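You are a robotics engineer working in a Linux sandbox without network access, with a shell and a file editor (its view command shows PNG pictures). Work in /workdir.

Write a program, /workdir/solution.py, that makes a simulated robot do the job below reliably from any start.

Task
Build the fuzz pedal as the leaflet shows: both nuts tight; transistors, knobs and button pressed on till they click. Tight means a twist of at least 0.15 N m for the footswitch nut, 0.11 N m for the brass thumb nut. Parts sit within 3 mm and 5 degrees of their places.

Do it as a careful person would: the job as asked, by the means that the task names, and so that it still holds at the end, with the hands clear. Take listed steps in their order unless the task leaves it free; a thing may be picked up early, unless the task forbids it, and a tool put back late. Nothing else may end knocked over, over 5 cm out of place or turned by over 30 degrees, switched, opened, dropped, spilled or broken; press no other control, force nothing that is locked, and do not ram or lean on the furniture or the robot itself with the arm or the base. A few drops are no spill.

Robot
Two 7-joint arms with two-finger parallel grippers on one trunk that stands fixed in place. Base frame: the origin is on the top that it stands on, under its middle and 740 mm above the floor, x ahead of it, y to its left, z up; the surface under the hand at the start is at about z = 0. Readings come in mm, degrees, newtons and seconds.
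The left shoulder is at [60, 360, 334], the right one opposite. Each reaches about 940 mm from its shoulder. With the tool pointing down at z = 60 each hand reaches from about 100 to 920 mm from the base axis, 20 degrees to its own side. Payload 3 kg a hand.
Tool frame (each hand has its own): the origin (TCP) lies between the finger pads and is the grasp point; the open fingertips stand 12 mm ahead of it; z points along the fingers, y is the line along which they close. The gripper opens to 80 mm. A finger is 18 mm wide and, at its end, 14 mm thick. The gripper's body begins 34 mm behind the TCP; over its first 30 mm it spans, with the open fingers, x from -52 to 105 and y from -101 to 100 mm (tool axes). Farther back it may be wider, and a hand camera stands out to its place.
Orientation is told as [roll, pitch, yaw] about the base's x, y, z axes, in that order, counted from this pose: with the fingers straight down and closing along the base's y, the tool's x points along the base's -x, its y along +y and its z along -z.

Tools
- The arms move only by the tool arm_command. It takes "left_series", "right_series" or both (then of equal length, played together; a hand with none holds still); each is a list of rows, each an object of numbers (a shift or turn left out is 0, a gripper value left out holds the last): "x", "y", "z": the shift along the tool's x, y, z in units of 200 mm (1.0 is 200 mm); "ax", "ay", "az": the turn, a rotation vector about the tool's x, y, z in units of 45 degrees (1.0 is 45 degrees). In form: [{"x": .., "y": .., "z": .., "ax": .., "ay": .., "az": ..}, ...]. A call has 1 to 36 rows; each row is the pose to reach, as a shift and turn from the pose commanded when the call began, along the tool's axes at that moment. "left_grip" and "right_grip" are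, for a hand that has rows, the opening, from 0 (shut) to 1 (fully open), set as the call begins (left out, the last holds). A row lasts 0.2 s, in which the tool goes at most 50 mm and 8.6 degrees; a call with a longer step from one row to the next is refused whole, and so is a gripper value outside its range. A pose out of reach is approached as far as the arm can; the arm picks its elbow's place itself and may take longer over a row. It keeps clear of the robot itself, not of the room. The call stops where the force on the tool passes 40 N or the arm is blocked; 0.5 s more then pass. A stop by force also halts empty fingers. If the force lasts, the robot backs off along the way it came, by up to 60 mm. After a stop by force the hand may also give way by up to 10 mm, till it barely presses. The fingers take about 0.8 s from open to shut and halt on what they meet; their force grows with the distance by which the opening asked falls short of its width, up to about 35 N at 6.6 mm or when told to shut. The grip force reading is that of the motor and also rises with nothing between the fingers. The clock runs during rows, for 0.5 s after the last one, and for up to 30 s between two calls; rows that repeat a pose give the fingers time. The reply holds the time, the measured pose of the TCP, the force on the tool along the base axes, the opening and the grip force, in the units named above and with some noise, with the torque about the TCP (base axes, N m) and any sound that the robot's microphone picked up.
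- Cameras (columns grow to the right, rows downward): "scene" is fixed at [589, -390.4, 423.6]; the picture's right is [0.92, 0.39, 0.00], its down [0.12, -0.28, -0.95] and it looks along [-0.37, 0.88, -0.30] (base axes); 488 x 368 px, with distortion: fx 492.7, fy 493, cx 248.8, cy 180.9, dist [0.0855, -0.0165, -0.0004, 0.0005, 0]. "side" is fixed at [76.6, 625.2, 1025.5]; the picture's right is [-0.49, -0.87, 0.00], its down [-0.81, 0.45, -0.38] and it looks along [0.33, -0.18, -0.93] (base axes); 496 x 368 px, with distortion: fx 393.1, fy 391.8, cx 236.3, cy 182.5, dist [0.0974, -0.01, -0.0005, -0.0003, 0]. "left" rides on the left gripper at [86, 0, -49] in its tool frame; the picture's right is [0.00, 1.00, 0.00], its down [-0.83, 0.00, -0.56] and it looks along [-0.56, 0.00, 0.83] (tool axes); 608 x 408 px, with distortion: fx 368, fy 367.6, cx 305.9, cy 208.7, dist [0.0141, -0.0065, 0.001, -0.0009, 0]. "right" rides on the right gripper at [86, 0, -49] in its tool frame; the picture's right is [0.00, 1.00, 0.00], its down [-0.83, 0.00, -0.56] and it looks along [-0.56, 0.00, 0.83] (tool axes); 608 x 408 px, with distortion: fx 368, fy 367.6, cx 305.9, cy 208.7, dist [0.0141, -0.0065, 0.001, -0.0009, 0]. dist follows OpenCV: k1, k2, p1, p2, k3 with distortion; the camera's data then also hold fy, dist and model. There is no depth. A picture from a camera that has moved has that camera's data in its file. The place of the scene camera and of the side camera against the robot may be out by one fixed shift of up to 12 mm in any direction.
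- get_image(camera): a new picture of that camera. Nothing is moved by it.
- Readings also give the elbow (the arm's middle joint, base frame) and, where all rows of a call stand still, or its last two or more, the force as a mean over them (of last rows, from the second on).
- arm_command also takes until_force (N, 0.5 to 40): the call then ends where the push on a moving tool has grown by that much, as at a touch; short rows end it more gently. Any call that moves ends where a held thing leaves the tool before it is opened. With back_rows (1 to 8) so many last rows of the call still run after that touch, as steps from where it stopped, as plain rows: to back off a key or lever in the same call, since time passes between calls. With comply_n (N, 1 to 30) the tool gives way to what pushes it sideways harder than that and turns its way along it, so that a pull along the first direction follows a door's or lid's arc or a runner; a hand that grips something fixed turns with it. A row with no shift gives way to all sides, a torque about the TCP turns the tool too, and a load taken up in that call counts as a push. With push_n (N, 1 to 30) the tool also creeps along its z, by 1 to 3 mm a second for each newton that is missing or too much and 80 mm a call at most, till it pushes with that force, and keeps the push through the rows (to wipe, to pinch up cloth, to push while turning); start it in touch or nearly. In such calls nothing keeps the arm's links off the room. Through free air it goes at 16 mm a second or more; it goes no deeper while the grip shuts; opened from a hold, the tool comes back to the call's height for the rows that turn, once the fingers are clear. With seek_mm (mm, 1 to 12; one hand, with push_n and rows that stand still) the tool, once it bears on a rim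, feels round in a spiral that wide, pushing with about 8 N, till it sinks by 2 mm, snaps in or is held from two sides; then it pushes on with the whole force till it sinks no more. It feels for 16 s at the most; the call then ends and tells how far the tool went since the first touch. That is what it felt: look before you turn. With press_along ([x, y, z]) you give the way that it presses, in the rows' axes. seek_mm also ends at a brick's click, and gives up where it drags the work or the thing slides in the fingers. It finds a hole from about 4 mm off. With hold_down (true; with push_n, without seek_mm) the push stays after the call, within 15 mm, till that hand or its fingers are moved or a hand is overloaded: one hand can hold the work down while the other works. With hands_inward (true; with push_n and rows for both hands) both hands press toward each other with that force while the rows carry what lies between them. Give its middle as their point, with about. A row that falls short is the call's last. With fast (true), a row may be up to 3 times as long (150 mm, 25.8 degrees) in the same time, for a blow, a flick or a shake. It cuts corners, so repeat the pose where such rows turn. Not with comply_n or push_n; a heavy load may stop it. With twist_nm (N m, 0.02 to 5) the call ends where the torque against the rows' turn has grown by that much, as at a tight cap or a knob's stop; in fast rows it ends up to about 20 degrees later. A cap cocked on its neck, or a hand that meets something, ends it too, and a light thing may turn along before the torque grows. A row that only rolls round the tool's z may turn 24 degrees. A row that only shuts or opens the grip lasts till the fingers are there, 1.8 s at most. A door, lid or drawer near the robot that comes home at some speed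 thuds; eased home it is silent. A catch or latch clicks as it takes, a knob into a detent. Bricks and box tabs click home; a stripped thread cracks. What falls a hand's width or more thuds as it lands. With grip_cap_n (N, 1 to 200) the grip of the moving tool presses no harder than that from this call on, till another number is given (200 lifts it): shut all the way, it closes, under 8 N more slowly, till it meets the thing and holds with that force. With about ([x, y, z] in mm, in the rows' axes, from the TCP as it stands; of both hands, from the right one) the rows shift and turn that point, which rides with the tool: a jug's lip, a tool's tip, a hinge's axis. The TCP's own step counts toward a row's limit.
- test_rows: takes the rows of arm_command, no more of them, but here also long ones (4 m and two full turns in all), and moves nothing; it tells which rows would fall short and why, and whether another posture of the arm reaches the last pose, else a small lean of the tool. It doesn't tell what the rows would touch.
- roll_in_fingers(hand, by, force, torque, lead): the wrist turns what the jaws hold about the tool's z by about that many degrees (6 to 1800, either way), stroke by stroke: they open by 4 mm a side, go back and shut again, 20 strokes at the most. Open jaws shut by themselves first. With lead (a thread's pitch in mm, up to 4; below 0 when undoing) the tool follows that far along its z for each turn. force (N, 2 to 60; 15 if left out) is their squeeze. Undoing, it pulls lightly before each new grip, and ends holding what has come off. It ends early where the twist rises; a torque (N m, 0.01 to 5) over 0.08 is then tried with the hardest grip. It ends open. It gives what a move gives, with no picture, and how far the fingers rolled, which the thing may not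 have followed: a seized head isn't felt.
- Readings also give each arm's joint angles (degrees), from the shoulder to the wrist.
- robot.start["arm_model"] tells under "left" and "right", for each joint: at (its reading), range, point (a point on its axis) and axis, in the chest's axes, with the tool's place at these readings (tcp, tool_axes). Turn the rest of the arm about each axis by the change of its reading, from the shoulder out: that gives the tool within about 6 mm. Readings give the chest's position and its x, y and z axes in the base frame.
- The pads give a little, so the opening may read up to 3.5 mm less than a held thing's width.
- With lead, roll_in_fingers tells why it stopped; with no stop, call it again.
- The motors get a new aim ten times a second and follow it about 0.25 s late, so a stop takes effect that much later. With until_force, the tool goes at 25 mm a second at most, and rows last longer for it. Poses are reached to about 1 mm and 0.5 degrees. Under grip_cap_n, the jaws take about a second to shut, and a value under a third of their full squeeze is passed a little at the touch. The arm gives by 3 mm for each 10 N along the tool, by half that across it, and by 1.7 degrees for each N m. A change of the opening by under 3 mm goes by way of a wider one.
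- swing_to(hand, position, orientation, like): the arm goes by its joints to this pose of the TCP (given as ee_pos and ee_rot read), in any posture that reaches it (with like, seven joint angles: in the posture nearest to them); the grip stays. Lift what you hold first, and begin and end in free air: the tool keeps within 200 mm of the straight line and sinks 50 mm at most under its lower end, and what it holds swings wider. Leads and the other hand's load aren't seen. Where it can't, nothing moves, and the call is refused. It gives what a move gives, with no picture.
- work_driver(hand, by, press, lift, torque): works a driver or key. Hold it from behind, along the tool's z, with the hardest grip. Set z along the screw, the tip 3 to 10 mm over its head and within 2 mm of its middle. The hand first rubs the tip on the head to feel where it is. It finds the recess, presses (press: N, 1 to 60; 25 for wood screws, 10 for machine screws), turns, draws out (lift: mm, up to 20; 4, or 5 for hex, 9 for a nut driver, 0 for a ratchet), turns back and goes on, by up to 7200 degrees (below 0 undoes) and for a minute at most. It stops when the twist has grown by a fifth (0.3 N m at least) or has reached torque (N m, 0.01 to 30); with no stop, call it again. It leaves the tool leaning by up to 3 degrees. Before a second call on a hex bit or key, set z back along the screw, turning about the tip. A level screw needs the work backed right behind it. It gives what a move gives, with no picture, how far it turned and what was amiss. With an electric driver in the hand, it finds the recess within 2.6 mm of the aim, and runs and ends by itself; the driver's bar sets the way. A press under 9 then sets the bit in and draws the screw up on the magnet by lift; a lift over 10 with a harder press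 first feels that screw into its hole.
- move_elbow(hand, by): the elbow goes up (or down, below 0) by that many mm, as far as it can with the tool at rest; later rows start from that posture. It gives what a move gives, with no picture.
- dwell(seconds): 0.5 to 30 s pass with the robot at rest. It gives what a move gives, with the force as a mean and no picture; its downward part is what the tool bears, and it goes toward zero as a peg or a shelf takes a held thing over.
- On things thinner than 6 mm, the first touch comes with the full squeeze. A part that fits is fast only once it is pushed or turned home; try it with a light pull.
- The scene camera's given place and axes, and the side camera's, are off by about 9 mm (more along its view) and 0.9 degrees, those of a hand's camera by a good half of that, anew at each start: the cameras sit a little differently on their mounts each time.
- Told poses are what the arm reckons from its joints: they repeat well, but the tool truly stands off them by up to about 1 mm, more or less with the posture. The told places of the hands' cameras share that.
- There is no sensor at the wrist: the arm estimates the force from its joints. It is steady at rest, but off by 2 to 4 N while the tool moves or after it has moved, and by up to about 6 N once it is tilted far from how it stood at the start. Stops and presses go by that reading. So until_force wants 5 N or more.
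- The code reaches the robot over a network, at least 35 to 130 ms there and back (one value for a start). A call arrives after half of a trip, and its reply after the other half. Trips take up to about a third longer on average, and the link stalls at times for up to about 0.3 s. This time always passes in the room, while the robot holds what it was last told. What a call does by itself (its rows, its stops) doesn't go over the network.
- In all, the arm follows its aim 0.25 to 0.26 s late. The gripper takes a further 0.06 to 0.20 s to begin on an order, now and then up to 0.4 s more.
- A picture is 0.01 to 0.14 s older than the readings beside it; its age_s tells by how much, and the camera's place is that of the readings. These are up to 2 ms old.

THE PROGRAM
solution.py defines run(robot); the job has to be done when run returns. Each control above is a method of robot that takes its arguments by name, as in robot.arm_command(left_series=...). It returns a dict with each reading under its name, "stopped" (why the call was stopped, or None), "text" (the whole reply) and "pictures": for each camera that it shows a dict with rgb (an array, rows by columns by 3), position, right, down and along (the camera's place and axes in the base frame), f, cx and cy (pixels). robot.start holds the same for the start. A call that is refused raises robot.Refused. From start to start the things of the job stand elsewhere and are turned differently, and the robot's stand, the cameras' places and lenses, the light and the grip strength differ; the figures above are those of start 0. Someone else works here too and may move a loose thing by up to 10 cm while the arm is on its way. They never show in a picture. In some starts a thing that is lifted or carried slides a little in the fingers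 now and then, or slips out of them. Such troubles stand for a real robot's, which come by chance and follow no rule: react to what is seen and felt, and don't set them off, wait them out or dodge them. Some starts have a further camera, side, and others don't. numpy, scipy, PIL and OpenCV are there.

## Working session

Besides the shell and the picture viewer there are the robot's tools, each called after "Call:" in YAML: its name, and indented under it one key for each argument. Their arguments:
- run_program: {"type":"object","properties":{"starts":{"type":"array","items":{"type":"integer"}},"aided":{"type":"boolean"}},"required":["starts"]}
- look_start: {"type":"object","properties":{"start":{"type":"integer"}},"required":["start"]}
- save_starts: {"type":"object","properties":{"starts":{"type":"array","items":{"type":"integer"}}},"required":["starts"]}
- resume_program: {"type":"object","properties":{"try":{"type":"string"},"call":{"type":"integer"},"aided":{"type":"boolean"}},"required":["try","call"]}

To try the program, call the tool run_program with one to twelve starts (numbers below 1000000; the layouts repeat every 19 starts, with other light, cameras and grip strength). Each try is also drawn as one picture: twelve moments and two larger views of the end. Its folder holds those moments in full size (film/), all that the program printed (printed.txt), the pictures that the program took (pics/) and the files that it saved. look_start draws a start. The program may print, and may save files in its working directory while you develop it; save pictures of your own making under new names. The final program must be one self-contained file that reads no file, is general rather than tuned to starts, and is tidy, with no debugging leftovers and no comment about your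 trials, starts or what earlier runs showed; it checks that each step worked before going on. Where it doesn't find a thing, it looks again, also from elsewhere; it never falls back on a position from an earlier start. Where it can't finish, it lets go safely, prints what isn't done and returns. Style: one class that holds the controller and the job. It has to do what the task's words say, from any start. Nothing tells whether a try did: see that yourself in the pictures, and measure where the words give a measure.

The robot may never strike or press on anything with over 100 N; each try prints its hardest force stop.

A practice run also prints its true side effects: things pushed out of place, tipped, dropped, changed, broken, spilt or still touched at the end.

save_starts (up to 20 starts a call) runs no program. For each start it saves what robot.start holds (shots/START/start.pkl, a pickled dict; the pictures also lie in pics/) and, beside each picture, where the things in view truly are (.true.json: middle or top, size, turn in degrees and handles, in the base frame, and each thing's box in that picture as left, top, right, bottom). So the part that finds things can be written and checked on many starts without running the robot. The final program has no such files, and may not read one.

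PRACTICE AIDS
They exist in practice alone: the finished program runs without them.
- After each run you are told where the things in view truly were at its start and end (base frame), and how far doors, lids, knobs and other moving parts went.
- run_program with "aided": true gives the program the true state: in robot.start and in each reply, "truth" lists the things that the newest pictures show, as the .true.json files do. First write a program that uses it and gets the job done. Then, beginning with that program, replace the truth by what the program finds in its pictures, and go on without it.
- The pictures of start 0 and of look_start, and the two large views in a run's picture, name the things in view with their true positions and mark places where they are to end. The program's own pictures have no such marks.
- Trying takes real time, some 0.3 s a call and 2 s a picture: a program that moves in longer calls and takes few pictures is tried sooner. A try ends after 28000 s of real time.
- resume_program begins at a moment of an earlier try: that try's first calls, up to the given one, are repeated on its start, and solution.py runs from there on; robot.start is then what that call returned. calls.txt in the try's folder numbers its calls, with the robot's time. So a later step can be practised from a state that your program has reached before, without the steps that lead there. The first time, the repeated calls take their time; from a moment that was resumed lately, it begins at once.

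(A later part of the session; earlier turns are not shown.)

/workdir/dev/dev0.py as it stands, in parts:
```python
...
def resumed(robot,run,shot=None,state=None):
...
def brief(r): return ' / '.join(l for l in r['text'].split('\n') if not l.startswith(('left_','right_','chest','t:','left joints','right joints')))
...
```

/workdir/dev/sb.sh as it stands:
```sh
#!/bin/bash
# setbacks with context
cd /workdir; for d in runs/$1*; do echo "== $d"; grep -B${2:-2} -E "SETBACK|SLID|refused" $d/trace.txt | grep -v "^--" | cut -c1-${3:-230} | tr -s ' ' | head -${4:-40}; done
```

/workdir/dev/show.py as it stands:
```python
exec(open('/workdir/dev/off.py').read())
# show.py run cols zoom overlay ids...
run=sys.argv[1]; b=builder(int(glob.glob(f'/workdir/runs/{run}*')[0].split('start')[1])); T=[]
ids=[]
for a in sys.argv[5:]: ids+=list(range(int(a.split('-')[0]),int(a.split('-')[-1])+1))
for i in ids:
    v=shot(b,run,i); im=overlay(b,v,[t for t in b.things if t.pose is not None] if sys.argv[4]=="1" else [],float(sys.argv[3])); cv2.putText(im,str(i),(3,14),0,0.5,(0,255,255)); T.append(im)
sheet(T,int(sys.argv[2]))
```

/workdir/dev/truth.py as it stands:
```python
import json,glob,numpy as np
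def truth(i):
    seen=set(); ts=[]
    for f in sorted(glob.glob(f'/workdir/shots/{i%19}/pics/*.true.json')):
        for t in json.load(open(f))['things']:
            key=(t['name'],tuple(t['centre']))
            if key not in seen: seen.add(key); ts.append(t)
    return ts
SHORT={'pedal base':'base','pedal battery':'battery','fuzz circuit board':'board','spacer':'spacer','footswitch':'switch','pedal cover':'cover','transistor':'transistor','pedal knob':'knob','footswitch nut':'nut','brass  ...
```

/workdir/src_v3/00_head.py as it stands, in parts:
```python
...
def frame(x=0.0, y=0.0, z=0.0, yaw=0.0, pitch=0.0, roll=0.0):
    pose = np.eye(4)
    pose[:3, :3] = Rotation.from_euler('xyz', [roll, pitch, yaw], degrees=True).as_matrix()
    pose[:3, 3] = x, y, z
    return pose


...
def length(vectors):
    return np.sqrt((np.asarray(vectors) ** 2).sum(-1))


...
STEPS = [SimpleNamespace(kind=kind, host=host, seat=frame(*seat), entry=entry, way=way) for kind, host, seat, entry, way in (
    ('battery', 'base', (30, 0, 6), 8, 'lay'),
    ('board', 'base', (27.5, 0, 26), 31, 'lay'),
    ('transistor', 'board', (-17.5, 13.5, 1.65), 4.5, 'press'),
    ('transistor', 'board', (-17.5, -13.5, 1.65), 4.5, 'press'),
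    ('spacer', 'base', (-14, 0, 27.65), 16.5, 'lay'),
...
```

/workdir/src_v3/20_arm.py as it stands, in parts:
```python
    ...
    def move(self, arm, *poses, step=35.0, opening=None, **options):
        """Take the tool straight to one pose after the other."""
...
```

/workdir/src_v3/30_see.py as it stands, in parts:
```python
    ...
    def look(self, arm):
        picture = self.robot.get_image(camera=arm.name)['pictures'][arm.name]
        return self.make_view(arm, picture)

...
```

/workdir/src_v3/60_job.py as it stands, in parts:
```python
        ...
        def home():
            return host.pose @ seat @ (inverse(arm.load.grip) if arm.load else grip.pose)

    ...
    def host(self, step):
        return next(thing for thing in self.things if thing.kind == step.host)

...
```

```bash
cd /workdir; sed -n '222,232p' runs/052_start113/calls.txt | cut -c1-200; python dev/show.py 052_start113 2 1.3 1 60 64 65 66; grep -h "down 13\|down 7" -A0 runs/052_start11[124]/trace.txt | head -0; grep -h -B3 -A1 "snap" runs/052_start11[12]/trace.txt | cut -c1-200 | tr -s ' ' | head -60
```

```text
222 350.4 s arm_command
223 351.8 s arm_command
224 352.9 s arm_command
225 354.4 s arm_command
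226 355.8 s arm_command
227 356.8 s arm_command
228 358.9 s swing_to
229 360.3 s arm_command
230 361.9 s arm_command
231 363.1 s arm_command
232 364.3 s arm_command
[249s #147 p52] locate board 0.77 1051 [-0. 0.25 0.21 0. 0. 0.12]
[249s #147 p52] grip transistor 0.66 0.65 0.47 [ 0.45 -0.01 -0.11 0. -0.18 -0. ]
[250s #148 p52] over [ 0.53 -0.03 -7.24 0. -0.1 0.2 ]
[252s #149 p52] > arm_command {'until_force': 7} TOUCH | heard: snap
[252s #149 p52] down 7 [ 0.34 -0.61 -0.94 0.1 -0.1 0.2 ] [ 0. -0.2 -1.1]
--
[268s #163 p57] locate board 0.79 840 [-0. -0.01 0.12 -0. 0. 0.03]
[268s #163 p57] grip transistor 0.60 0.67 0.10 [ 0.03 0.02 0.04 -0. 0.21 0. ]
[268s #164 p57] over [-0.2 0.43 -7.57 0. 0. 0.05]
[270s #165 p57] > arm_command {'until_force': 7} TOUCH | heard: snap
[270s #165 p57] down 7 [ 0.1 -0.06 -0.77 0. -0.1 0.05] [-0.4 -1.4 0.2]
--
[1020s #678 p169] grip knob 0.65 0.68 0.11 [-0.05 0.02 -0.03 -0. 0.41 0. ]
[1021s #679 p169] over [ 0.44 0.03 -14.05 -0.1 -0.1 0.04]
[1023s #680 p169] down 7 [ -0.06 -0.35 -10.35 -0.1 -0.1 0.04] [ 0.2 -0.1 -1.4]
[1024s #681 p169] > arm_command {'until_force': 13} TOUCH | heard: snap / stops so far: 2, the hardest at 40 N
[1024s #681 p169] down 13 [-0.06 -0.33 -0.95 -0.1 -0.1 0.04] [ 0.2 -1.2 -0.6]
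--
[1038s #695 p174] locate cover 0.86 279 [ 0.03 0.23 -0.43 0. 0. 0.21]
[1038s #695 p174] grip knob 0.52 0.61 0.74 [ 0.48 0.02 -0.01 0. 1.02 0. ]
[1039s #696 p174] over [ 0.58 -0.17 -13.93 0.1 -0.1 0.01]
[1041s #697 p174] > arm_command {'until_force': 7} TOUCH | heard: snap / stops so far: 2, the hardest at 40 N
[1041s #697 p174] down 7 [ 0.2 -0.38 -0.83 -0. -0.1 0.01] [ 0.2 -0.3 -0.7]
--
[1057s #713 p179] locate cover 0.95 169 [ 0.02 -0.03 -0.26 -0. -0. 0. ]
[1057s #713 p179] grip button 0.59 0.77 0.46 [ 0.03 0. 0.22 -0. -1.11 0. ]
[1058s #714 p179] over [ -0.46 -0.06 -11.95 -0.1 -0.1 0.11]
[1060s #715 p179] > arm_command {'until_force': 7} TOUCH | heard: snap / stops so far: 2, the hardest at 40 N
[1060s #715 p179] down 7 [-0.08 -0.57 -1.45 -0.1 -0.1 0.11] [ 0.1 0.2 -4.5]
--
[337s #216 p64] locate board 0.66 1104 [-0.01 -0. 0.45 0. -0. 0.01]
[337s #216 p64] grip transistor 0.70 0.00 0.06 [ 0.03 0.01 0.04 -0. -0.07 -0. ]
[340s #219 p64] over [-0.72 -0.16 -7.29 -0. 0. -0.01]
[341s #220 p64] > arm_command {'until_force': 7} TOUCH | heard: snap
[341s #220 p64] down 7 [-0.38 0.09 -0.69 -0. 0. -0.01] [ 1. -1.2 2.1]
--
[354s #234 p69] locate board 0.82 851 [-0. 0.07 0.16 -0. -0. 0.03]
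[354s #234 p69] grip transistor 0.74 0.00 0.47 [ 0.35 0.01 -0.26 -0. -0.59 -0. ]
[355s #235 p69] over [-0.29 -0.42 -7.46 -0.1 -0.1 0.22]
[356s #236 p69] > arm_command {'until_force': 7} TOUCH | heard: snap
[356s #236 p69] down 7 [-0.28 0.04 -1.06 -0.1 -0.1 0.22] [-0.3 0.2 1.1]
--
[1098s #739 p170] grip knob 0.39 0.47 0.69 [ 0.06 0.05 0.6 -0. 0.53 -0. ]
[1099s #740 p170] over [ 0.5 -0.01 -13.91 0.2 0. 0.03]
[1100s #741 p170] down 7 [ 0.5 -0.01 -11.51 0.2 0. 0.13] [ 0.5 -1.5 1.7]
[1102s #742 p170] > arm_command {'until_force': 13} TOUCH | heard: snap / stops so far: 1, the hardest at 40 N
[1102s #742 p170] down 13 [ 0.02 0.26 -1.11 0.1 0. 0.13] [ 1. -3.3 2.1]
--
[1137s #774 p178] down 7 [ 0.48 -0.24 -12.26 -0. -0.2 -0.32] [ 1.4 -2.4 1.5]
[1138s #775 p178] down 13 [ 0.42 0.18 -11.16 -0. -0.2 -0.32] [ 0.5 -2.5 0.4]
[1140s #778 p178] down 7 [ 0.88 -0.03 -11.46 0.1 0.2 0.18] [-0.4 -2.2 0.6]
[1142s #779 p178] > arm_command {'until_force': 13} TOUCH | heard: snap / stops so far: 1, the hardest at 40 N
[1142s #779 p178] down 13 [ 0.67 0.37 -1.26 0.1 0.1 0.18] [-0.7 -0.9 2.5]
--
[1165s #797 p183] grip button 0.89 0.89 0.04 [-0.01 -0.01 -0.02 0. -0.05 0. ]
[1166s #798 p183] over [ -0.27 -0.04 -12.01 -0. 0.2 0. ]
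[1167s #799 p183] down 7 [ 0.11 -0.49 -8.31 -0. 0.2 0. ] [-3. 2.2 -0.3]
[1168s #800 p183] > arm_command {'until_force': 13} TOUCH | heard: snap / stops so far: 1, the hardest at 40 N
[1168s #800 p183] down 13 [-0.35 -0.17 -1.71 -0. 0.1 0. ] [-1.7 1.6 -2.8]
```

View /workdir/pics/s.png

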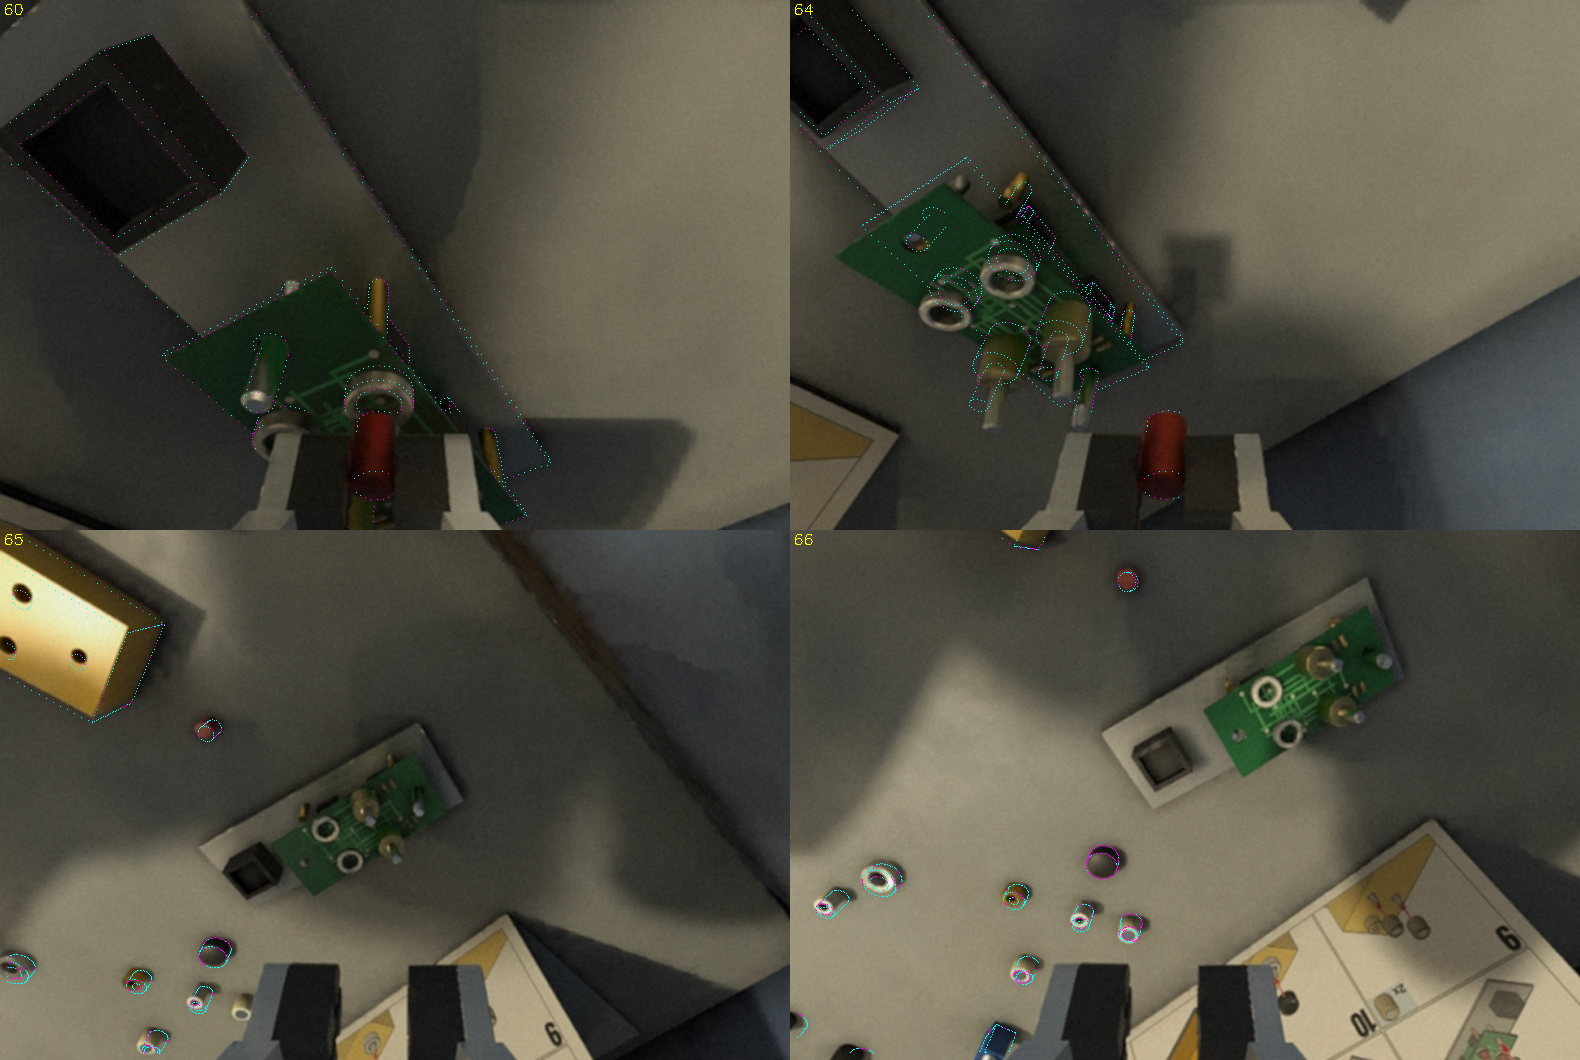

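```bash
cd /workdir; grep -l "did not click" runs/*/trace.txt; grep -h "snap" runs/0[45]*/trace.txt | wc -l; grep -h -A1 "snap" runs/0[45]*/trace.txt | grep " down " | tr -s ' ' | sed 's/.*down //' | sort | awk '{print}' | cut -c1-40 | paste - - - | head -40; ls runs/052_start113 | head -20 | tr '\n' ' '; ls runs/052_start113/state*
```

```text
runs/033_start22/trace.txt
runs/052_start113/trace.txt
38
13 [ 0.02 0.26 -1.11 0.1 0. 0.13] [ 1. -	13 [ 0.05 -0.17 -0.62 -0.1 0.1 -0.18] [0	13 [ 0.67 0.37 -1.26 0.1 0.1 0.18] [-0.7
13 [ 0.75 -1.29 -0.8 0.2 0.1 -0.05] [ 0.	13 [-0.06 -0.33 -0.95 -0.1 -0.1 0.04] [ 	13 [-0.26 -0.43 -0.71 0.1 -0.2 -0.11] [-
13 [-0.35 -0.17 -1.71 -0. 0.1 0. ] [-1.7	13 [-0.46 0.23 -0.71 0.1 -0. 0.01] [ 0.1	13 [-0.53 0.31 -0.76 -0. 0. -0.17] [-1.8
7 [ 0. -0.09 -0.6 -0.1 -0.1 0.06] [-0.9 	7 [ 0.01 -0.13 -1.93 0. 0.1 0.08] [ 0.6 	7 [ 0.1 -0.06 -0.77 0. -0.1 0.05] [-0.4 
7 [ 0.16 -0.04 -3.68 -0.1 -0.1 -0.07] [ 	7 [ 0.2 -0.38 -0.83 -0. -0.1 0.01] [ 0.2	7 [ 0.21 -0.56 -0.91 0.1 -0. -0.09] [-0.
7 [ 0.27 0.16 -0.18 0.1 0. 0.2 ] [1.5 0.	7 [ 0.34 -0.61 -0.94 0.1 -0.1 0.2 ] [ 0.	7 [ 0.38 -0.36 -0.63 0. -0. 0.23] [ 2.1 
7 [ 0.51 0.29 -0.9 0.3 -0.2 -0.09] [ 1.2	7 [-0.08 -0.57 -1.45 -0.1 -0.1 0.11] [ 0	7 [-0.11 -0.56 -0.75 -0.1 0.1 -0.14] [-0
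7 [-0.11 0.45 -0.66 0. -0. -0. ] [-0.6 0	7 [-0.16 0.18 -1.35 0.1 -0.1 -0.11] [-0.	7 [-0.18 0.09 -1.05 -0.2 0.1 0.13] [ 0.5
7 [-0.19 -0.48 0.63 -0. 0.1 -0.15] [ 1.6	7 [-0.19 0.12 -0.28 -0.1 0.2 -0.19] [-0.	7 [-0.2 -0.13 -1.28 -0. 0.1 0.08] [ 0.7 
7 [-0.28 0.04 -1.06 -0.1 -0.1 0.22] [-0.	7 [-0.28 0.28 -0.88 0.2 0. 0.04] [ 0.5 -	7 [-0.3 0.16 -0.62 0.1 -0. -0.21] [ 2.2 
7 [-0.38 -0.44 -0.24 -0.1 0.1 0.06] [ 0.	7 [-0.38 0.09 -0.69 -0. 0. -0.01] [ 1. -	7 [-0.41 0.18 -0.66 0.1 0.2 -0.13] [ 2.8
7 [-0.49 0.42 -0.94 -0. 0.2 0.16] [ 0.9 	7 [-0.52 -0.12 -0.63 -0. -0.2 -0.14] [-0	7 [-0.55 -0.46 -1.27 -0.1 0.1 -0.19] [-0
7 [-0.57 -0.15 -1.79 0.1 -0.1 0.34] [-1.	7 [-0.89 1.03 -1.2 0.2 0.2 -0.32] [-1.4 	
calls.txt film film.png pics printed.txt shot_000.pkl shot_001.pkl shot_002.pkl shot_003.pkl shot_004.pkl shot_005.pkl shot_006.pkl shot_007.pkl shot_008.pkl shot_009.pkl shot_010.pkl shot_011.pkl shot_012.pkl shot_013.pkl shot_014.pkl runs/052_start113/state_141.pkl
runs/052_start113/state_194.pkl
```

```bash
cd /workdir; cat dev/mk.sh dev/e22.py dev/full.py; sed -n 1,60p dev/off.py
```

```text
#!/bin/bash
cd /workdir; cat src/*.py dev/dev0.py "$@" > solution.py; python3 -m py_compile solution.py && wc -l solution.py
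def run(robot):
    go_on(auto(robot,'040'),9)

def run(robot):
    pickle.dump(robot.start,open('start.pkl','wb'))
    b=Dev(robot); t0=time.time()
    try: b.build()
    finally: print('setbacks',open('trace.txt').read().count('SETBACK'),'real',round(time.time()-t0))
import pickle,glob,sys,time,json
exec(''.join(open(f).read() for f in sorted(glob.glob('/workdir/src/*.py'))))
exec(open('/workdir/dev/truth.py').read())
np.set_printoptions(suppress=True, precision=2, linewidth=200)
KIND={'pedal base':'base','pedal battery':'battery','fuzz circuit board':'board','spacer':'spacer','footswitch':'footswitch','pedal cover':'cover','transistor':'transistor','pedal knob':'knob','footswitch nut':'footswitch nut','brass thumb nut':'thumb nut','footswitch button':'button'}
def builder(start):
    class R: Refused=KeyError
    R.start=pickle.load(open(f'/workdir/shots/{start%19}/start.pkl','rb'))
    return PedalBuilder(R)
def overlay(b,view,things,zoom=2,crop=None):
    im=cv2.resize(np.clip(view.raw if hasattr(view,'raw') else view.rgb,0,255).astype(np.uint8)[...,::-1].copy(),None,fx=zoom,fy=zoom,interpolation=cv2.INTER_CUBIC)
    allp=[]
    for t in things:
        P,uv,n=b.outline(view,t)
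        if len(P)<2: continue
        d,w=b.nearest_edges(view,uv,n,1.5); allp.append(uv)
        for p,a,c in zip((uv+.5)*zoom-.5,d,w): cv2.circle(im,(int(round(p[0])),int(round(p[1]))),1 if zoom>1.5 else 0,(255,0,255) if c>.3 and abs(a)<.9 else (255,255,0),-1)
    if crop:
        c=(np.vstack(allp).min(0)+np.vstack(allp).max(0))/2*zoom if allp else (300*zoom,200*zoom)
        im=cv2.getRectSubPix(im,crop,(float(int(c[0]))+.5,float(int(c[1]))+.5))
    return im
def sheet(T,cols,out='/workdir/pics/s.png'):
    T=list(T)
    while len(T)%cols: T.append(T[0]*0)
    cv2.imwrite(out,np.vstack([np.hstack(T[r:r+cols]) for r in range(0,len(T),cols)]))
def shot(b,run,i):
    d=pickle.load(open(glob.glob(f'/workdir/runs/{run}*/shot_{i:03d}.pkl')[0],'rb'))
    arm=b.arms[d['arm']=='right']; arm.pose=d['pose']; arm.gap=d['gap']; arm.camera=d['camera']
    b.things=[SimpleNamespace(**t) for t in d['things']]; arm.load=None
    for t,l in zip(b.things,d['load']):
        if l: arm.load=t; t.pose=arm.pose@t.grip
    v=b.make_view(arm,d['pic']); v.raw=d['pic']['rgb']; v.truth=d['truth']; return v
def world(start):
    b=builder(start); T=truth(start); s=start%19; b.things=[]
    for d in sorted(glob.glob('/workdir/runs/02[78]_start*/survey.pkl')):
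        if int(d.split('start')[1].split('/')[0])%19==s:
            T=T+[t for t in pickle.load(open(d,'rb'))['truth'] if not any(u['name']==t['name'] and length(np.subtract(u['centre'],t['centre']))<8 for u in T)]
    b.wall={2:648,17:648,0:848,18:848}.get(s,548)
    for t in T:
        if t['name']=='pedal leaflet': b.leaflet=frame(*t['centre'][:2],0,t['yaw']+90)@frame(-96.5)
        if t['name'] in KIND: b.things.append(SimpleNamespace(kind=KIND[t['name']],pose=frame(t['centre'][0],t['centre'][1],0,t['yaw']+90),seat=None,near=None))
    b.things.sort(key=lambda t:t.kind!='base'); b.things[0].seat=np.eye(4)
    b.things+=[SimpleNamespace(kind=k,pose=frame(x,b.wall-684),seat=None) for k,x in zip(STRANGERS,(235,300,365,436))]
    if s==0: b.leaflet=frame(513,568,0,1)
    if s==2: b.leaflet=frame(525,270.5,0,0)
    for a in b.arms: a.calibrated=True
    return b
SEATS=[('battery',30,0,6),('board',27.5,0,26),('transistor',10,13.5,27.65),('transistor',10,-13.5,27.65),('spacer',-14,0,27.65),('spacer',70,0,27.65),('footswitch',-62,0,18),('cover',0,0,6),('thumb nut',70,0,49),('footswitch nut',-62,0,49),('knob',38,14.5,50),('knob',38,-14.5,50),('button',-62,0,60)]
def survey_data(start):
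    d=glob.glob(f'/workdir/runs/*_start{start}/survey.pkl')[-1][:-11]; S=pickle.load(open(d+'/survey.pkl','rb'))
    class R: Refused=KeyError
    R.start=pickle.load(open(d+'/start.pkl','rb')); b=PedalBuilder(R); b.wall,b.leaflet=S['wall'],S['leaflet']; views=[]
    b.cams0=[a.camera for a in b.arms]
    for f in sorted(glob.glob(d+'/shot_*.pkl'))[:S['n']]:
        s=pickle.load(open(f,'rb')); arm=b.arms[s['arm']=='right']; arm.pose=s['pose']; arm.gap=s['gap']
        v=b.make_view(arm,s['pic']); v.raw=s['pic']['rgb']; views.append(v)
    for a,c,k in zip(b.arms,S['cams'],S['cal']): a.camera,a.calibrated=c,k
    K={**KIND,'control knob':'guitar knob','switch tip':'guitar switch tip'}
    b.true=[SimpleNamespace(kind=K[t['name']],pose=frame(*t['centre'][:2],0,t['yaw']+90)) for t in S['truth'] if t['name'] in K]
    b.all_true=S['truth']
```

```bash
cd /workdir; grep -B12 "did not click" runs/033_start22/trace.txt | cut -c1-170 | tr -s ' ' | head -16; cat > dev/e30.py <<'E'
def run(robot):
    b=resumed(robot,'052_start113',shot=60); arm=b.arms[0]
    print('start',brief(robot.start), arm.pose[:3,3], arm.gap)
    def tell(tag):
        b.look(arm)
        for t in b.truth:
            if t['name'] in('transistor','fuzz circuit board') and length(t['centre'][:2]-arm.pose[:2,3])<40: print(tag,t['name'],t['centre'],t['tilt'],t['foot_top_z'])
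    arm.load=None
    tell('held'); home=arm.pose
    print('seat',(b.host(STEPS[2]).pose@STEPS[2].seat)[:3,3])
    r=b.move(arm,opening=14); print('open',brief(r)); tell('opened')
    r=b.move(arm,frame(z=16)@home); tell('up'); b.move(arm,opening=0)
    for f in (7,13,19,26):
        r=b.move(arm,frame(z=-0.3*f+6)@home,step=5,until_force=f); print(f,arm.pose[2,3]-home[2,3],brief(r))
    b.move(arm,frame(z=30)@home,opening=40); tell('end')
E
bash dev/mk.sh dev/e30.py
```

```text
[224s #158 p55] grip transistor 0.52 0.72 22 [ 0.45 0. 0.1 -0. 0.11 0. ]
[224s #158 p55] SLID
[226s #160 p55] true in hand [ 18.6 -18.2 9.7] tilt 0 yaw 25
[226s #160 p55] true in hand [ 2.5 -0.3 -0.3] tilt 0 yaw -49
[226s #160 p56] locate board 0.65 957 [ 0. -0.2 0.49 0. 0. -0.29]
[226s #160 p56] grip transistor 0.88 0.88 22 [-0.01 0. -0.01 -0. -0.33 0. ]
[227s #161 p56] over [ 0.49 -0.26 -7.49 0.2 0.01 0.02]
[228s #162 p56] down 7 [-0.13 -0.35 -4.89 0.2 0.01 0.02] [ 0. -0.5 -0.6]
[229s #163 p56] down 13 [-2.67 0.28 0.92 0. -0.39 0.02] [1.1 1.2 6.8]
[230s #164 p56] down 13 [-2.46 0.22 0.52 0. -0.39 0.02] [0.4 1.8 2.1]
[231s #165 p56] down 19 [-2.39 0.29 1.02 0. -0.29 0.02] [ 0.9 -1.7 14.8]
[232s #166 p56] down 26 [-2.54 0.43 1.12 0. -0.39 0.02] [-0.8 -7.6 31.6]
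[232s #166 p56] SETBACK the transistor did not click
1968 solution.py
```

Call:
resume_program:
  try: "052_start113"
  call: 223
  aided: true

```text
start 113: the program ran to its end; ended at 362 s after 12 calls; force stops 0; side effects: none; picture: runs/053_start113/film.png
truly, at the start (base frame, mm): pedal base middle [461.0, 733.0, 29.0], turned -90.0 degrees; pedal battery middle [350.0, 322.0, 9.0], turned -87.0 degrees; fuzz circuit board middle [180.0, 375.0, 18.0], turned 10.0 degrees; spacer middle [406.0, 445.0, 9.0], turned 84.0 degrees; spacer middle [268.0, 323.0, 9.0], turned 164.0 degrees; footswitch middle [445.0, 285.0, 25.0], turned 99.0 degrees; pedal cover middle [140.0, 627.0, 22.0], turned -78.0 degrees; pedal knob middle [410.0, 367.0, 8.0], turned 91.0 degrees; pedal knob middle [442.0, 459.0, 8.0], turned 161.0 degrees; footswitch nut middle [282.0, 364.0, 5.0], turned -138.0 degrees; brass thumb nut middle [360.0, 420.0, 6.0], turned 140.0 degrees; footswitch button middle [388.0, 490.0, 6.0], turned 145.0 degrees; guitar leaflet middle [620.0, -150.0, 133.0], turned -90.0 degrees; pedal leaflet middle [620.0, 470.0, 133.0], turned -90.0 degrees; guitar bridge middle [416.0, -390.0, 8.0], turned -86.0 degrees; tailpiece middle [421.0, -455.0, 7.0], turned -93.0 degrees
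truly, at the end (base frame, mm): pedal base middle [377.0, 642.0, 29.0], turned -15.0 degrees; pedal battery middle [384.0, 671.0, 15.0], turned -16.0 degrees; fuzz circuit board middle [383.0, 668.0, 44.0], turned -14.0 degrees; spacer middle [406.0, 445.0, 9.0], turned 84.0 degrees; spacer middle [268.0, 323.0, 9.0], turned 164.0 degrees; footswitch middle [445.0, 285.0, 25.0], turned 99.0 degrees; pedal cover middle [140.0, 627.0, 22.0], turned -78.0 degrees; transistor middle [366.0, 654.0, 36.0], turned 30.0 degrees; pedal knob middle [410.0, 367.0, 8.0], turned 91.0 degrees; pedal knob middle [442.0, 459.0, 8.0], turned 161.0 degrees; footswitch nut middle [282.0, 364.0, 5.0], turned -138.0 degrees; brass thumb nut middle [360.0, 420.0, 6.0], turned 140.0 degrees; footswitch button middle [388.0, 490.0, 6.0], turned 145.0 degrees; pedal leaflet middle [620.0, 470.0, 133.0], turned -90.0 degrees
start stopped in row 3 (left hand): the force on the tool changed by as much as was asked; the commanded pose now lies on the row's line, as far along as the tool got [366.6 654.   45. ] 9.0
held fuzz circuit board [383.0, 668.0, 44.0] 0 [26.0, 62.0]
held transistor [366.0, 655.0, 35.0] 6 [27.0, 44.0]
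seat [365.45 653.56  27.32]
open 
opened fuzz circuit board [383.0, 668.0, 44.0] 0 [26.0, 62.0]
opened transistor [366.0, 654.0, 36.0] 0 [28.0, 43.0]
up fuzz circuit board [383.0, 668.0, 44.0] 0 [26.0, 62.0]
up transistor [366.0, 654.0, 36.0] 0 [28.0, 43.0]
7 9.600000000000001 heard: snap / stopped in row 3 (left hand): the force on the tool changed by as much as was asked; the commanded pose now lies on the row's line, as far along as the tool got
13 9.600000000000001 stopped in row 2 (left hand): the force on the tool changed by as much as was asked; the commanded pose now lies on the row's line, as far along as the tool got
19 9.600000000000001 stopped in row 2 (left hand): the force on the tool changed by as much as was asked; the commanded pose now lies on the row's line, as far along as the tool got
26 9.600000000000001 stopped in row 3 (left hand): the force on the tool changed by as much as was asked; the commanded pose now lies on the row's line, as far along as the tool got
end fuzz circuit board [383.0, 668.0, 44.0] 0 [26.0, 62.0]
end transistor [366.0, 654.0, 36.0] 0 [28.0, 43.0]
```

```bash
cd /workdir; bash dev/sb.sh 052_start116 4 200 90
```

```text
== runs/052_start116
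[248s #142 p45] gripped [-0.46 -0.02 0.58 0. 0.1 -0.01] 8.80 [ 0.3 -0.2 1.7]
[248s #143 p45] true in hand [ 1. 0.3 -0.7] tilt 0 yaw -170
[248s #143 p46] in hand 0.54 21 [0. 0.11 0.4 0. 0. 0. ]
[253s #145 p46] swing ended elsewhere left [-105. -9. 61. -136. 10. 131. 39.] [-101. -8. 56. -136. 9. 131. 40.]
[253s #145 p46] swing refused it found no way there; nothing moved left [-100.6, -7.6, 56.5, -135.6, 8.6, 131.1, 40.0] [-149.0, 13.4, 102.3, -162.1, -33.0, 155.6, 70.2]
[306s #186 p56] pick spacer right 6.37 [ 0. 0. 17. 0. 180. 0.]
[341s #208 p64] calibrated right base 5 0.69 [-6.2 -3.48 4.23 -0.35 0.3 -0.72]
[346s #211 p65] locate spacer 0.91 94 [-0.01 -1.24 0.05 -0. -0. 0. ]
[348s #213 p66] locate spacer 0.44 188 [-0.03 -0.01 0.05 -0. -0. 0. ]
[348s #213 p66] SETBACK the spacer is not where it was
[691s #440 p118] saved 440
[691s #440 p118] ==== STEP footswitch nut
[691s #440 p118] pick footswitch nut left 3.27 [ 0. 0. 14.5 0. 180. 0. ]
[699s #444 p119] locate footswitch nut 0.27 134 [ 1.14 -4.35 0.02 -0. 0. 0. ]
[699s #444 p119] SETBACK the footswitch nut is not where it was
[706s #450 p122] survey 3 ['l', 'l', 'l'] [ 0 1 18 62]
[706s #450 p122] found footswitch nut 0.73 [443.57 525.49 0. ] -0.00 True
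[706s #450 p122] pick footswitch nut left 3.68 [ 0. 0. 14.5 0. 180. 0. ]
[712s #452 p123] locate footswitch nut 0.29 134 [ 2.27 -4.33 -0. 0. 0. -0. ]
[712s #452 p123] SETBACK the footswitch nut is not where it was
[719s #458 p126] survey 3 ['l', 'l', 'l'] [ 0 1 18 62]
[719s #458 p126] found footswitch nut 0.72 [443.78 525.46 0. ] 0.00 True
[719s #458 p126] pick footswitch nut left 3.89 [ 0. 0. 14.5 0. 180. 0. ]
[726s #461 p127] locate footswitch nut 0.35 134 [ 1.72 -4.9 0.01 0. -0. 0. ]
[726s #461 p127] SETBACK the footswitch nut is not where it was
[843s #528 p138] stroke 270 270.78 False -1.00 22.80
[851s #531 p138] stroke 122 123.08 False -0.80 22.80
[863s #540 p138] play 0.90 [ 6.4 -3.5]
[863s #541 p139] locate cover 0.09 100 [-0.84 0.11 0.01 0. 0. 0.52]
[863s #541 p139] SETBACK the cover is not where it was
[888s #558 p145] locate cover 0.78 319 [-0.03 0. 0.17 0. -0. 0.02]
[889s #559 p145] over [ -0.21 0.28 -22.73 0. 0. -0.08]
[900s #567 p145] play 0.80 [ 4.33 -5.47]
[900s #568 p146] locate cover 0.32 58 [-0.37 -0.33 0.02 0. 0. -0.2 ]
[900s #568 p146] SETBACK the cover is not where it was
[1116s #710 p179] swing ended elsewhere left [ -60. 66. 79. -142. -44. 76. -1.] [ -59. 62. 78. -143. -42. 79. -3.]
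[1117s #711 p179] swing ended elsewhere left [ -57. 67. 74. -141. -47. 78. -1.] [ -56. 62. 73. -142. -45. 81. -4.]
[1117s #712 p180] locate knob 0.68 121 [-0.19 0.02 -0. -0. -0. -0.02]
[1119s #714 p181] locate knob 0.62 237 [ 0.8 -0.5 0.17 -0. -0. -0.41]
[1121s #715 p181] SETBACK the fingers met something on the way to the knob
[1123s #717 p181] pick knob left 25.10 [ 3. 0. 18.71 -0. -125. -0. ]
[1127s #720 p182] locate knob 0.74 121 [-0.61 0.18 -0.01 -0. -0. -0.03]
[1129s #722 p183] locate knob 0.72 238 [ 0.49 -0.1 0.26 -0. -0. -0.08]
[1131s #723 p183] SETBACK the fingers met something on the way to the knob
[1133s #725 p183] pick knob left 25.08 [ 3. 0. 18.71 -0. -125. -0. ]
[1137s #728 p184] locate knob 0.73 121 [-0.75 0.32 0. -0. -0. -0.01]
[1139s #730 p185] locate knob 0.51 238 [ 0.1 0.08 0.03 0. -0. -0.07]
[1140s #731 p185] SETBACK the fingers met something on the way to the knob
[1143s #733 p185] pick knob left 33.49 [ 7. 0. 18.71 -0. -125. -0. ]
[1151s #736 p186] locate knob 0.78 121 [-0.53 0.42 -0. -0. -0. -0.03]
[1153s #738 p187] locate knob 0.55 238 [ 1.14 -0.29 0.19 -0. 0. 0.09]
[1155s #739 p187] SETBACK the fingers met something on the way to the knob
[1157s #741 p187] pick knob left 33.59 [ 7. 0. 18.71 -0. -125. -0. ]
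[1161s #744 p188] locate knob 0.87 121 [-0.38 -0.48 0.01 -0. 0. -0.09]
[1163s #746 p189] locate knob 0.65 238 [ 0.07 -0.04 0.06 -0. 0. -0.32]
[1164s #747 p189] SETBACK the fingers met something on the way to the knob
[1167s #749 p189] SETBACK the knob is out of reach
[1167s #749 p189] SETBACK the knob is out of reach
[1167s #749 p189] SETBACK the knob is out of reach
[1167s #749 p189] SETBACK the knob is out of reach
```

```bash
cd /workdir; for r in 111 112 114 116 113 123; do echo == $r; grep -n "  >" runs/052_start$r/trace.txt | grep -v "TOUCH\|twist_nm" | sed "s/'position.*\]}//" | cut -c1-330 | tr -s ' '; grep -n -o "stops so far: [0-9]*, the hardest at [0-9]* N" runs/052_start$r/trace.txt | awk -F: '!s[$3]++'; done
```

```text
== 111
200:[392s #267 p84] > arm_command {'until_force': 7} stopped in row 2 (left hand): the force on the tool passed its limit at 40 N (the readings are from after the stop); the commanded pose is now the measured one | stops so far: 1, the hardest at 40 N
331:[707s #474 p127] > arm_command {'until_force': 8} stopped in row 5 (right hand): the force on the tool passed its limit at 40 N (the readings are from after the stop); the commanded pose is now the measured one | stops so far: 2, the hardest at 40 N
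200:stops so far: 1, the hardest at 40 N
331:stops so far: 2, the hardest at 40 N
== 112
456:[1053s #704 p162] > arm_command {'until_force': 8} stopped in row 6 (right hand): the force on the tool passed its limit at 40 N (the readings are from after the stop); the commanded pose is now the measured one | stops so far: 1, the hardest at 40 N
456:stops so far: 1, the hardest at 40 N
== 114
338:[829s #499 p122] > swing_to {'hand': 'left', stopped (left hand): the force on the tool passed its limit at 40 N (the readings are from after the stop); the commanded pose is now the measured one | stops so far: 1, the hardest at 40 N / stopped (left hand): the force on the tool passed its limit at 40 N (the readings are 
513:[1195s #755 p184] > arm_command {'until_force': 7} stopped in row 3 (left hand): the force on the tool passed its limit at 43 N (the readings are from after the stop); the commanded pose is now the measured one | stops so far: 2, the hardest at 43 N
515:[1196s #756 p184] > arm_command {'until_force': 13} stopped in row 2 (left hand): the force on the tool passed its limit at 48 N (the readings are from after the stop); the commanded pose is now the measured one | stops so far: 3, the hardest at 48 N
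517:[1201s #760 p184] > arm_command {'until_force': 7} stopped in row 3 (left hand): the force on the tool passed its limit at 44 N (the readings are from after the stop); the commanded pose is now the measured one | stops so far: 4, the hardest at 48 N
519:[1202s #761 p184] > arm_command {'until_force': 13} stopped in row 2 (left hand): the force on the tool passed its limit at 46 N (the readings are from after the stop); the commanded pose is now the measured one | stops so far: 5, the hardest at 48 N
338:stops so far: 1, the hardest at 40 N
513:stops so far: 2, the hardest at 43 N
515:stops so far: 3, the hardest at 48 N
517:stops so far: 4, the hardest at 48 N
519:stops so far: 5, the hardest at 48 N
== 116
== 113
40:[131s #63 p22] > swing_to {'hand': 'left', stopped (left hand): the held thing left the tool; the commanded pose is now the measured one | stopped (left hand): the held thing left the tool; the commanded pose is now the measured one
== 123
```

```bash
cd /workdir; sed -n '196,202p;326,333p' runs/052_start111/trace.txt | cut -c1-150 | tr -s ' '; echo; sed -n '452,458p' runs/052_start112/trace.txt | cut -c1-150 | tr -s ' '; echo; sed -n '333,342p' runs/052_start114/trace.txt | cut -c1-330 | tr -s ' '; sed -n '508,526p' runs/052_start114/trace.txt | cut -c1-130 | tr -s ' '; python dev/show.py 052_start116 3 1 1 66 119 139 146 181 189
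```

```text
[382s #259 p83] locate knob 0.74 239 [-0.02 -0.07 0.11 -0. 0. 0.01]
[385s #261 p83] gripped [-0.35 -0.36 -0.19 0. -0.1 0.08] 16.00 [-1.6 0.5 1.3]
[385s #262 p83] true in hand [-0. -0.5 -0.7] tilt 0 yaw -121
[385s #262 p84] in hand 0.44 86 [ 0. 0.36 0.36 -0. -0. 0.01]
[392s #267 p84] > arm_command {'until_force': 7} stopped in row 2 (left hand): the force on the tool passed its limit at 40 N (the readings are from
[401s #274 p85] locate cover 0.92 171 [-1.07 -0.31 -0.08 0. 0. 0.01]
[403s #276 p86] locate cover 0.79 296 [ 0. 0.36 -0.16 -0. 0. -0.02]
[698s #467 p126] along 0.55 true -123.00 -155.00
[701s #468 p126] stroke 20 8.01 True -1.10 14.80
[703s #471 p127] locate cover 0.82 95 [-0.41 -0.18 -0.11 -0. -0. 0.13]
[703s #471 p127] along -0.13 true -123.00 -156.00
[703s #471 p127] tightened 25 0.49 2
[707s #474 p127] > arm_command {'until_force': 8} stopped in row 5 (right hand): the force on the tool passed its limit at 40 N (the readings are fr
[712s #478 p127] play 0.20 [ 7.2 -4. ]
[713s #479 p127] saved 479

[1046s #698 p161] stroke 20 18.64 True -0.30 22.40
[1049s #701 p162] locate cover 0.87 66 [-0.3 0.03 -0. 0. 0. 0.1 ]
[1049s #701 p162] along -0.10 true -21.00 161.00
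[1049s #701 p162] tightened 28 0.59 2
[1053s #704 p162] > arm_command {'until_force': 8} stopped in row 6 (right hand): the force on the tool passed its limit at 40 N (the readings are f
[1058s #708 p162] play 0.10 [ 5.7 -3.4]
[1059s #709 p162] saved 709

[805s #483 p121] stroke 260 260.29 False -1.60 22.40
[811s #486 p121] stroke 102 102.79 False -0.80 23.00
[825s #495 p121] play 1.00 [ 6.4 -3.6]
[825s #496 p122] locate cover 0.21 58 [-0.09 -0.31 0.01 0. -0. 0.19]
[825s #496 p122] SETBACK the cover is not where it was
[829s #499 p122] > swing_to {'hand': 'left', 'position': [505.2678698753431, 524.8568839095855, 244.5382363919907], 'orientation': [-0.006124773251750871, 30.133813560242263, 103.88887409492226], 'like': [11.450000000000001, -0.849999999999998, -40.9, 133.65, 33.15, 60.349999999999994, 54.349999999999994]} stopped (left hand):
[829s #499 p122] swing ended elsewhere left [ -11. -1. 41. -134. -33. 120. -99.] [ -20. 22. 72. -156. -60. 143. -141.]
[840s #509 p126] swing ended elsewhere left [ 101. -28. -26. -158. -36. 111. -81.] [ 97. -28. -23. -158. -35. 112. -82.]
[840s #510 p127] survey 5 ['l', 'l', 'l', 'l', 'l'] [ 0 0 6 18 36 33]
[840s #510 p127] found cover 0.76 [226.47 673.7 6. ] 0.10 True
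[1190s #751 p183] grip button 0.74 0.74 0.08 [ 0.05 0.02 0.04 -0. -0.12 -0. ]
[1192s #753 p183] true in hand [-0.1 0.1 0.2] tilt 0 yaw -144
[1192s #753 p184] locate cover 0.87 285 [-0.04 -0.09 -0.16 0. -0. -0.01]
[1192s #753 p184] grip button 0.75 0.30 9.62 [-0.47 0. -9.5 -0. -0.51 -0. ]
[1193s #754 p184] over [ 0.51 -0.12 -11.9 -0.1 -0.1 0.18]
[1195s #755 p184] > arm_command {'until_force': 7} stopped in row 3 (left hand): the force on the tool passed its limit at 43 N 
[1195s #755 p184] down 7 [-0.82 -2.45 -8.8 -0.2 0.2 0.18] [2.3 0.4 3.2]
[1196s #756 p184] > arm_command {'until_force': 13} stopped in row 2 (left hand): the force on the tool passed its limit at 48 N
[1196s #756 p184] down 13 [-1.03 -3.79 -8.59 -0.6 0.3 0.48] [0.7 0.7 4.2]
[1201s #760 p184] > arm_command {'until_force': 7} stopped in row 3 (left hand): the force on the tool passed its limit at 44 N 
[1201s #760 p184] down 7 [-0.6 -2.94 -8.6 0.1 0. 0.08] [1.7 0.1 2.4]
[1202s #761 p184] > arm_command {'until_force': 13} stopped in row 2 (left hand): the force on the tool passed its limit at 46 N
[1202s #761 p184] down 13 [-1.59 -3.51 -8.69 0.3 0.2 0.28] [ 0.3 -0.1 0. ]
[1206s #764 p184] > arm_command {'until_force': 7} TOUCH | heard: snap / stops so far: 5, the hardest at 48 N
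[1206s #764 p184] down 7 [-0.89 1.03 -1.2 0.2 0.2 -0.32] [-1.4 -5. 9. ]
[1210s #766 p184] saved 766
```

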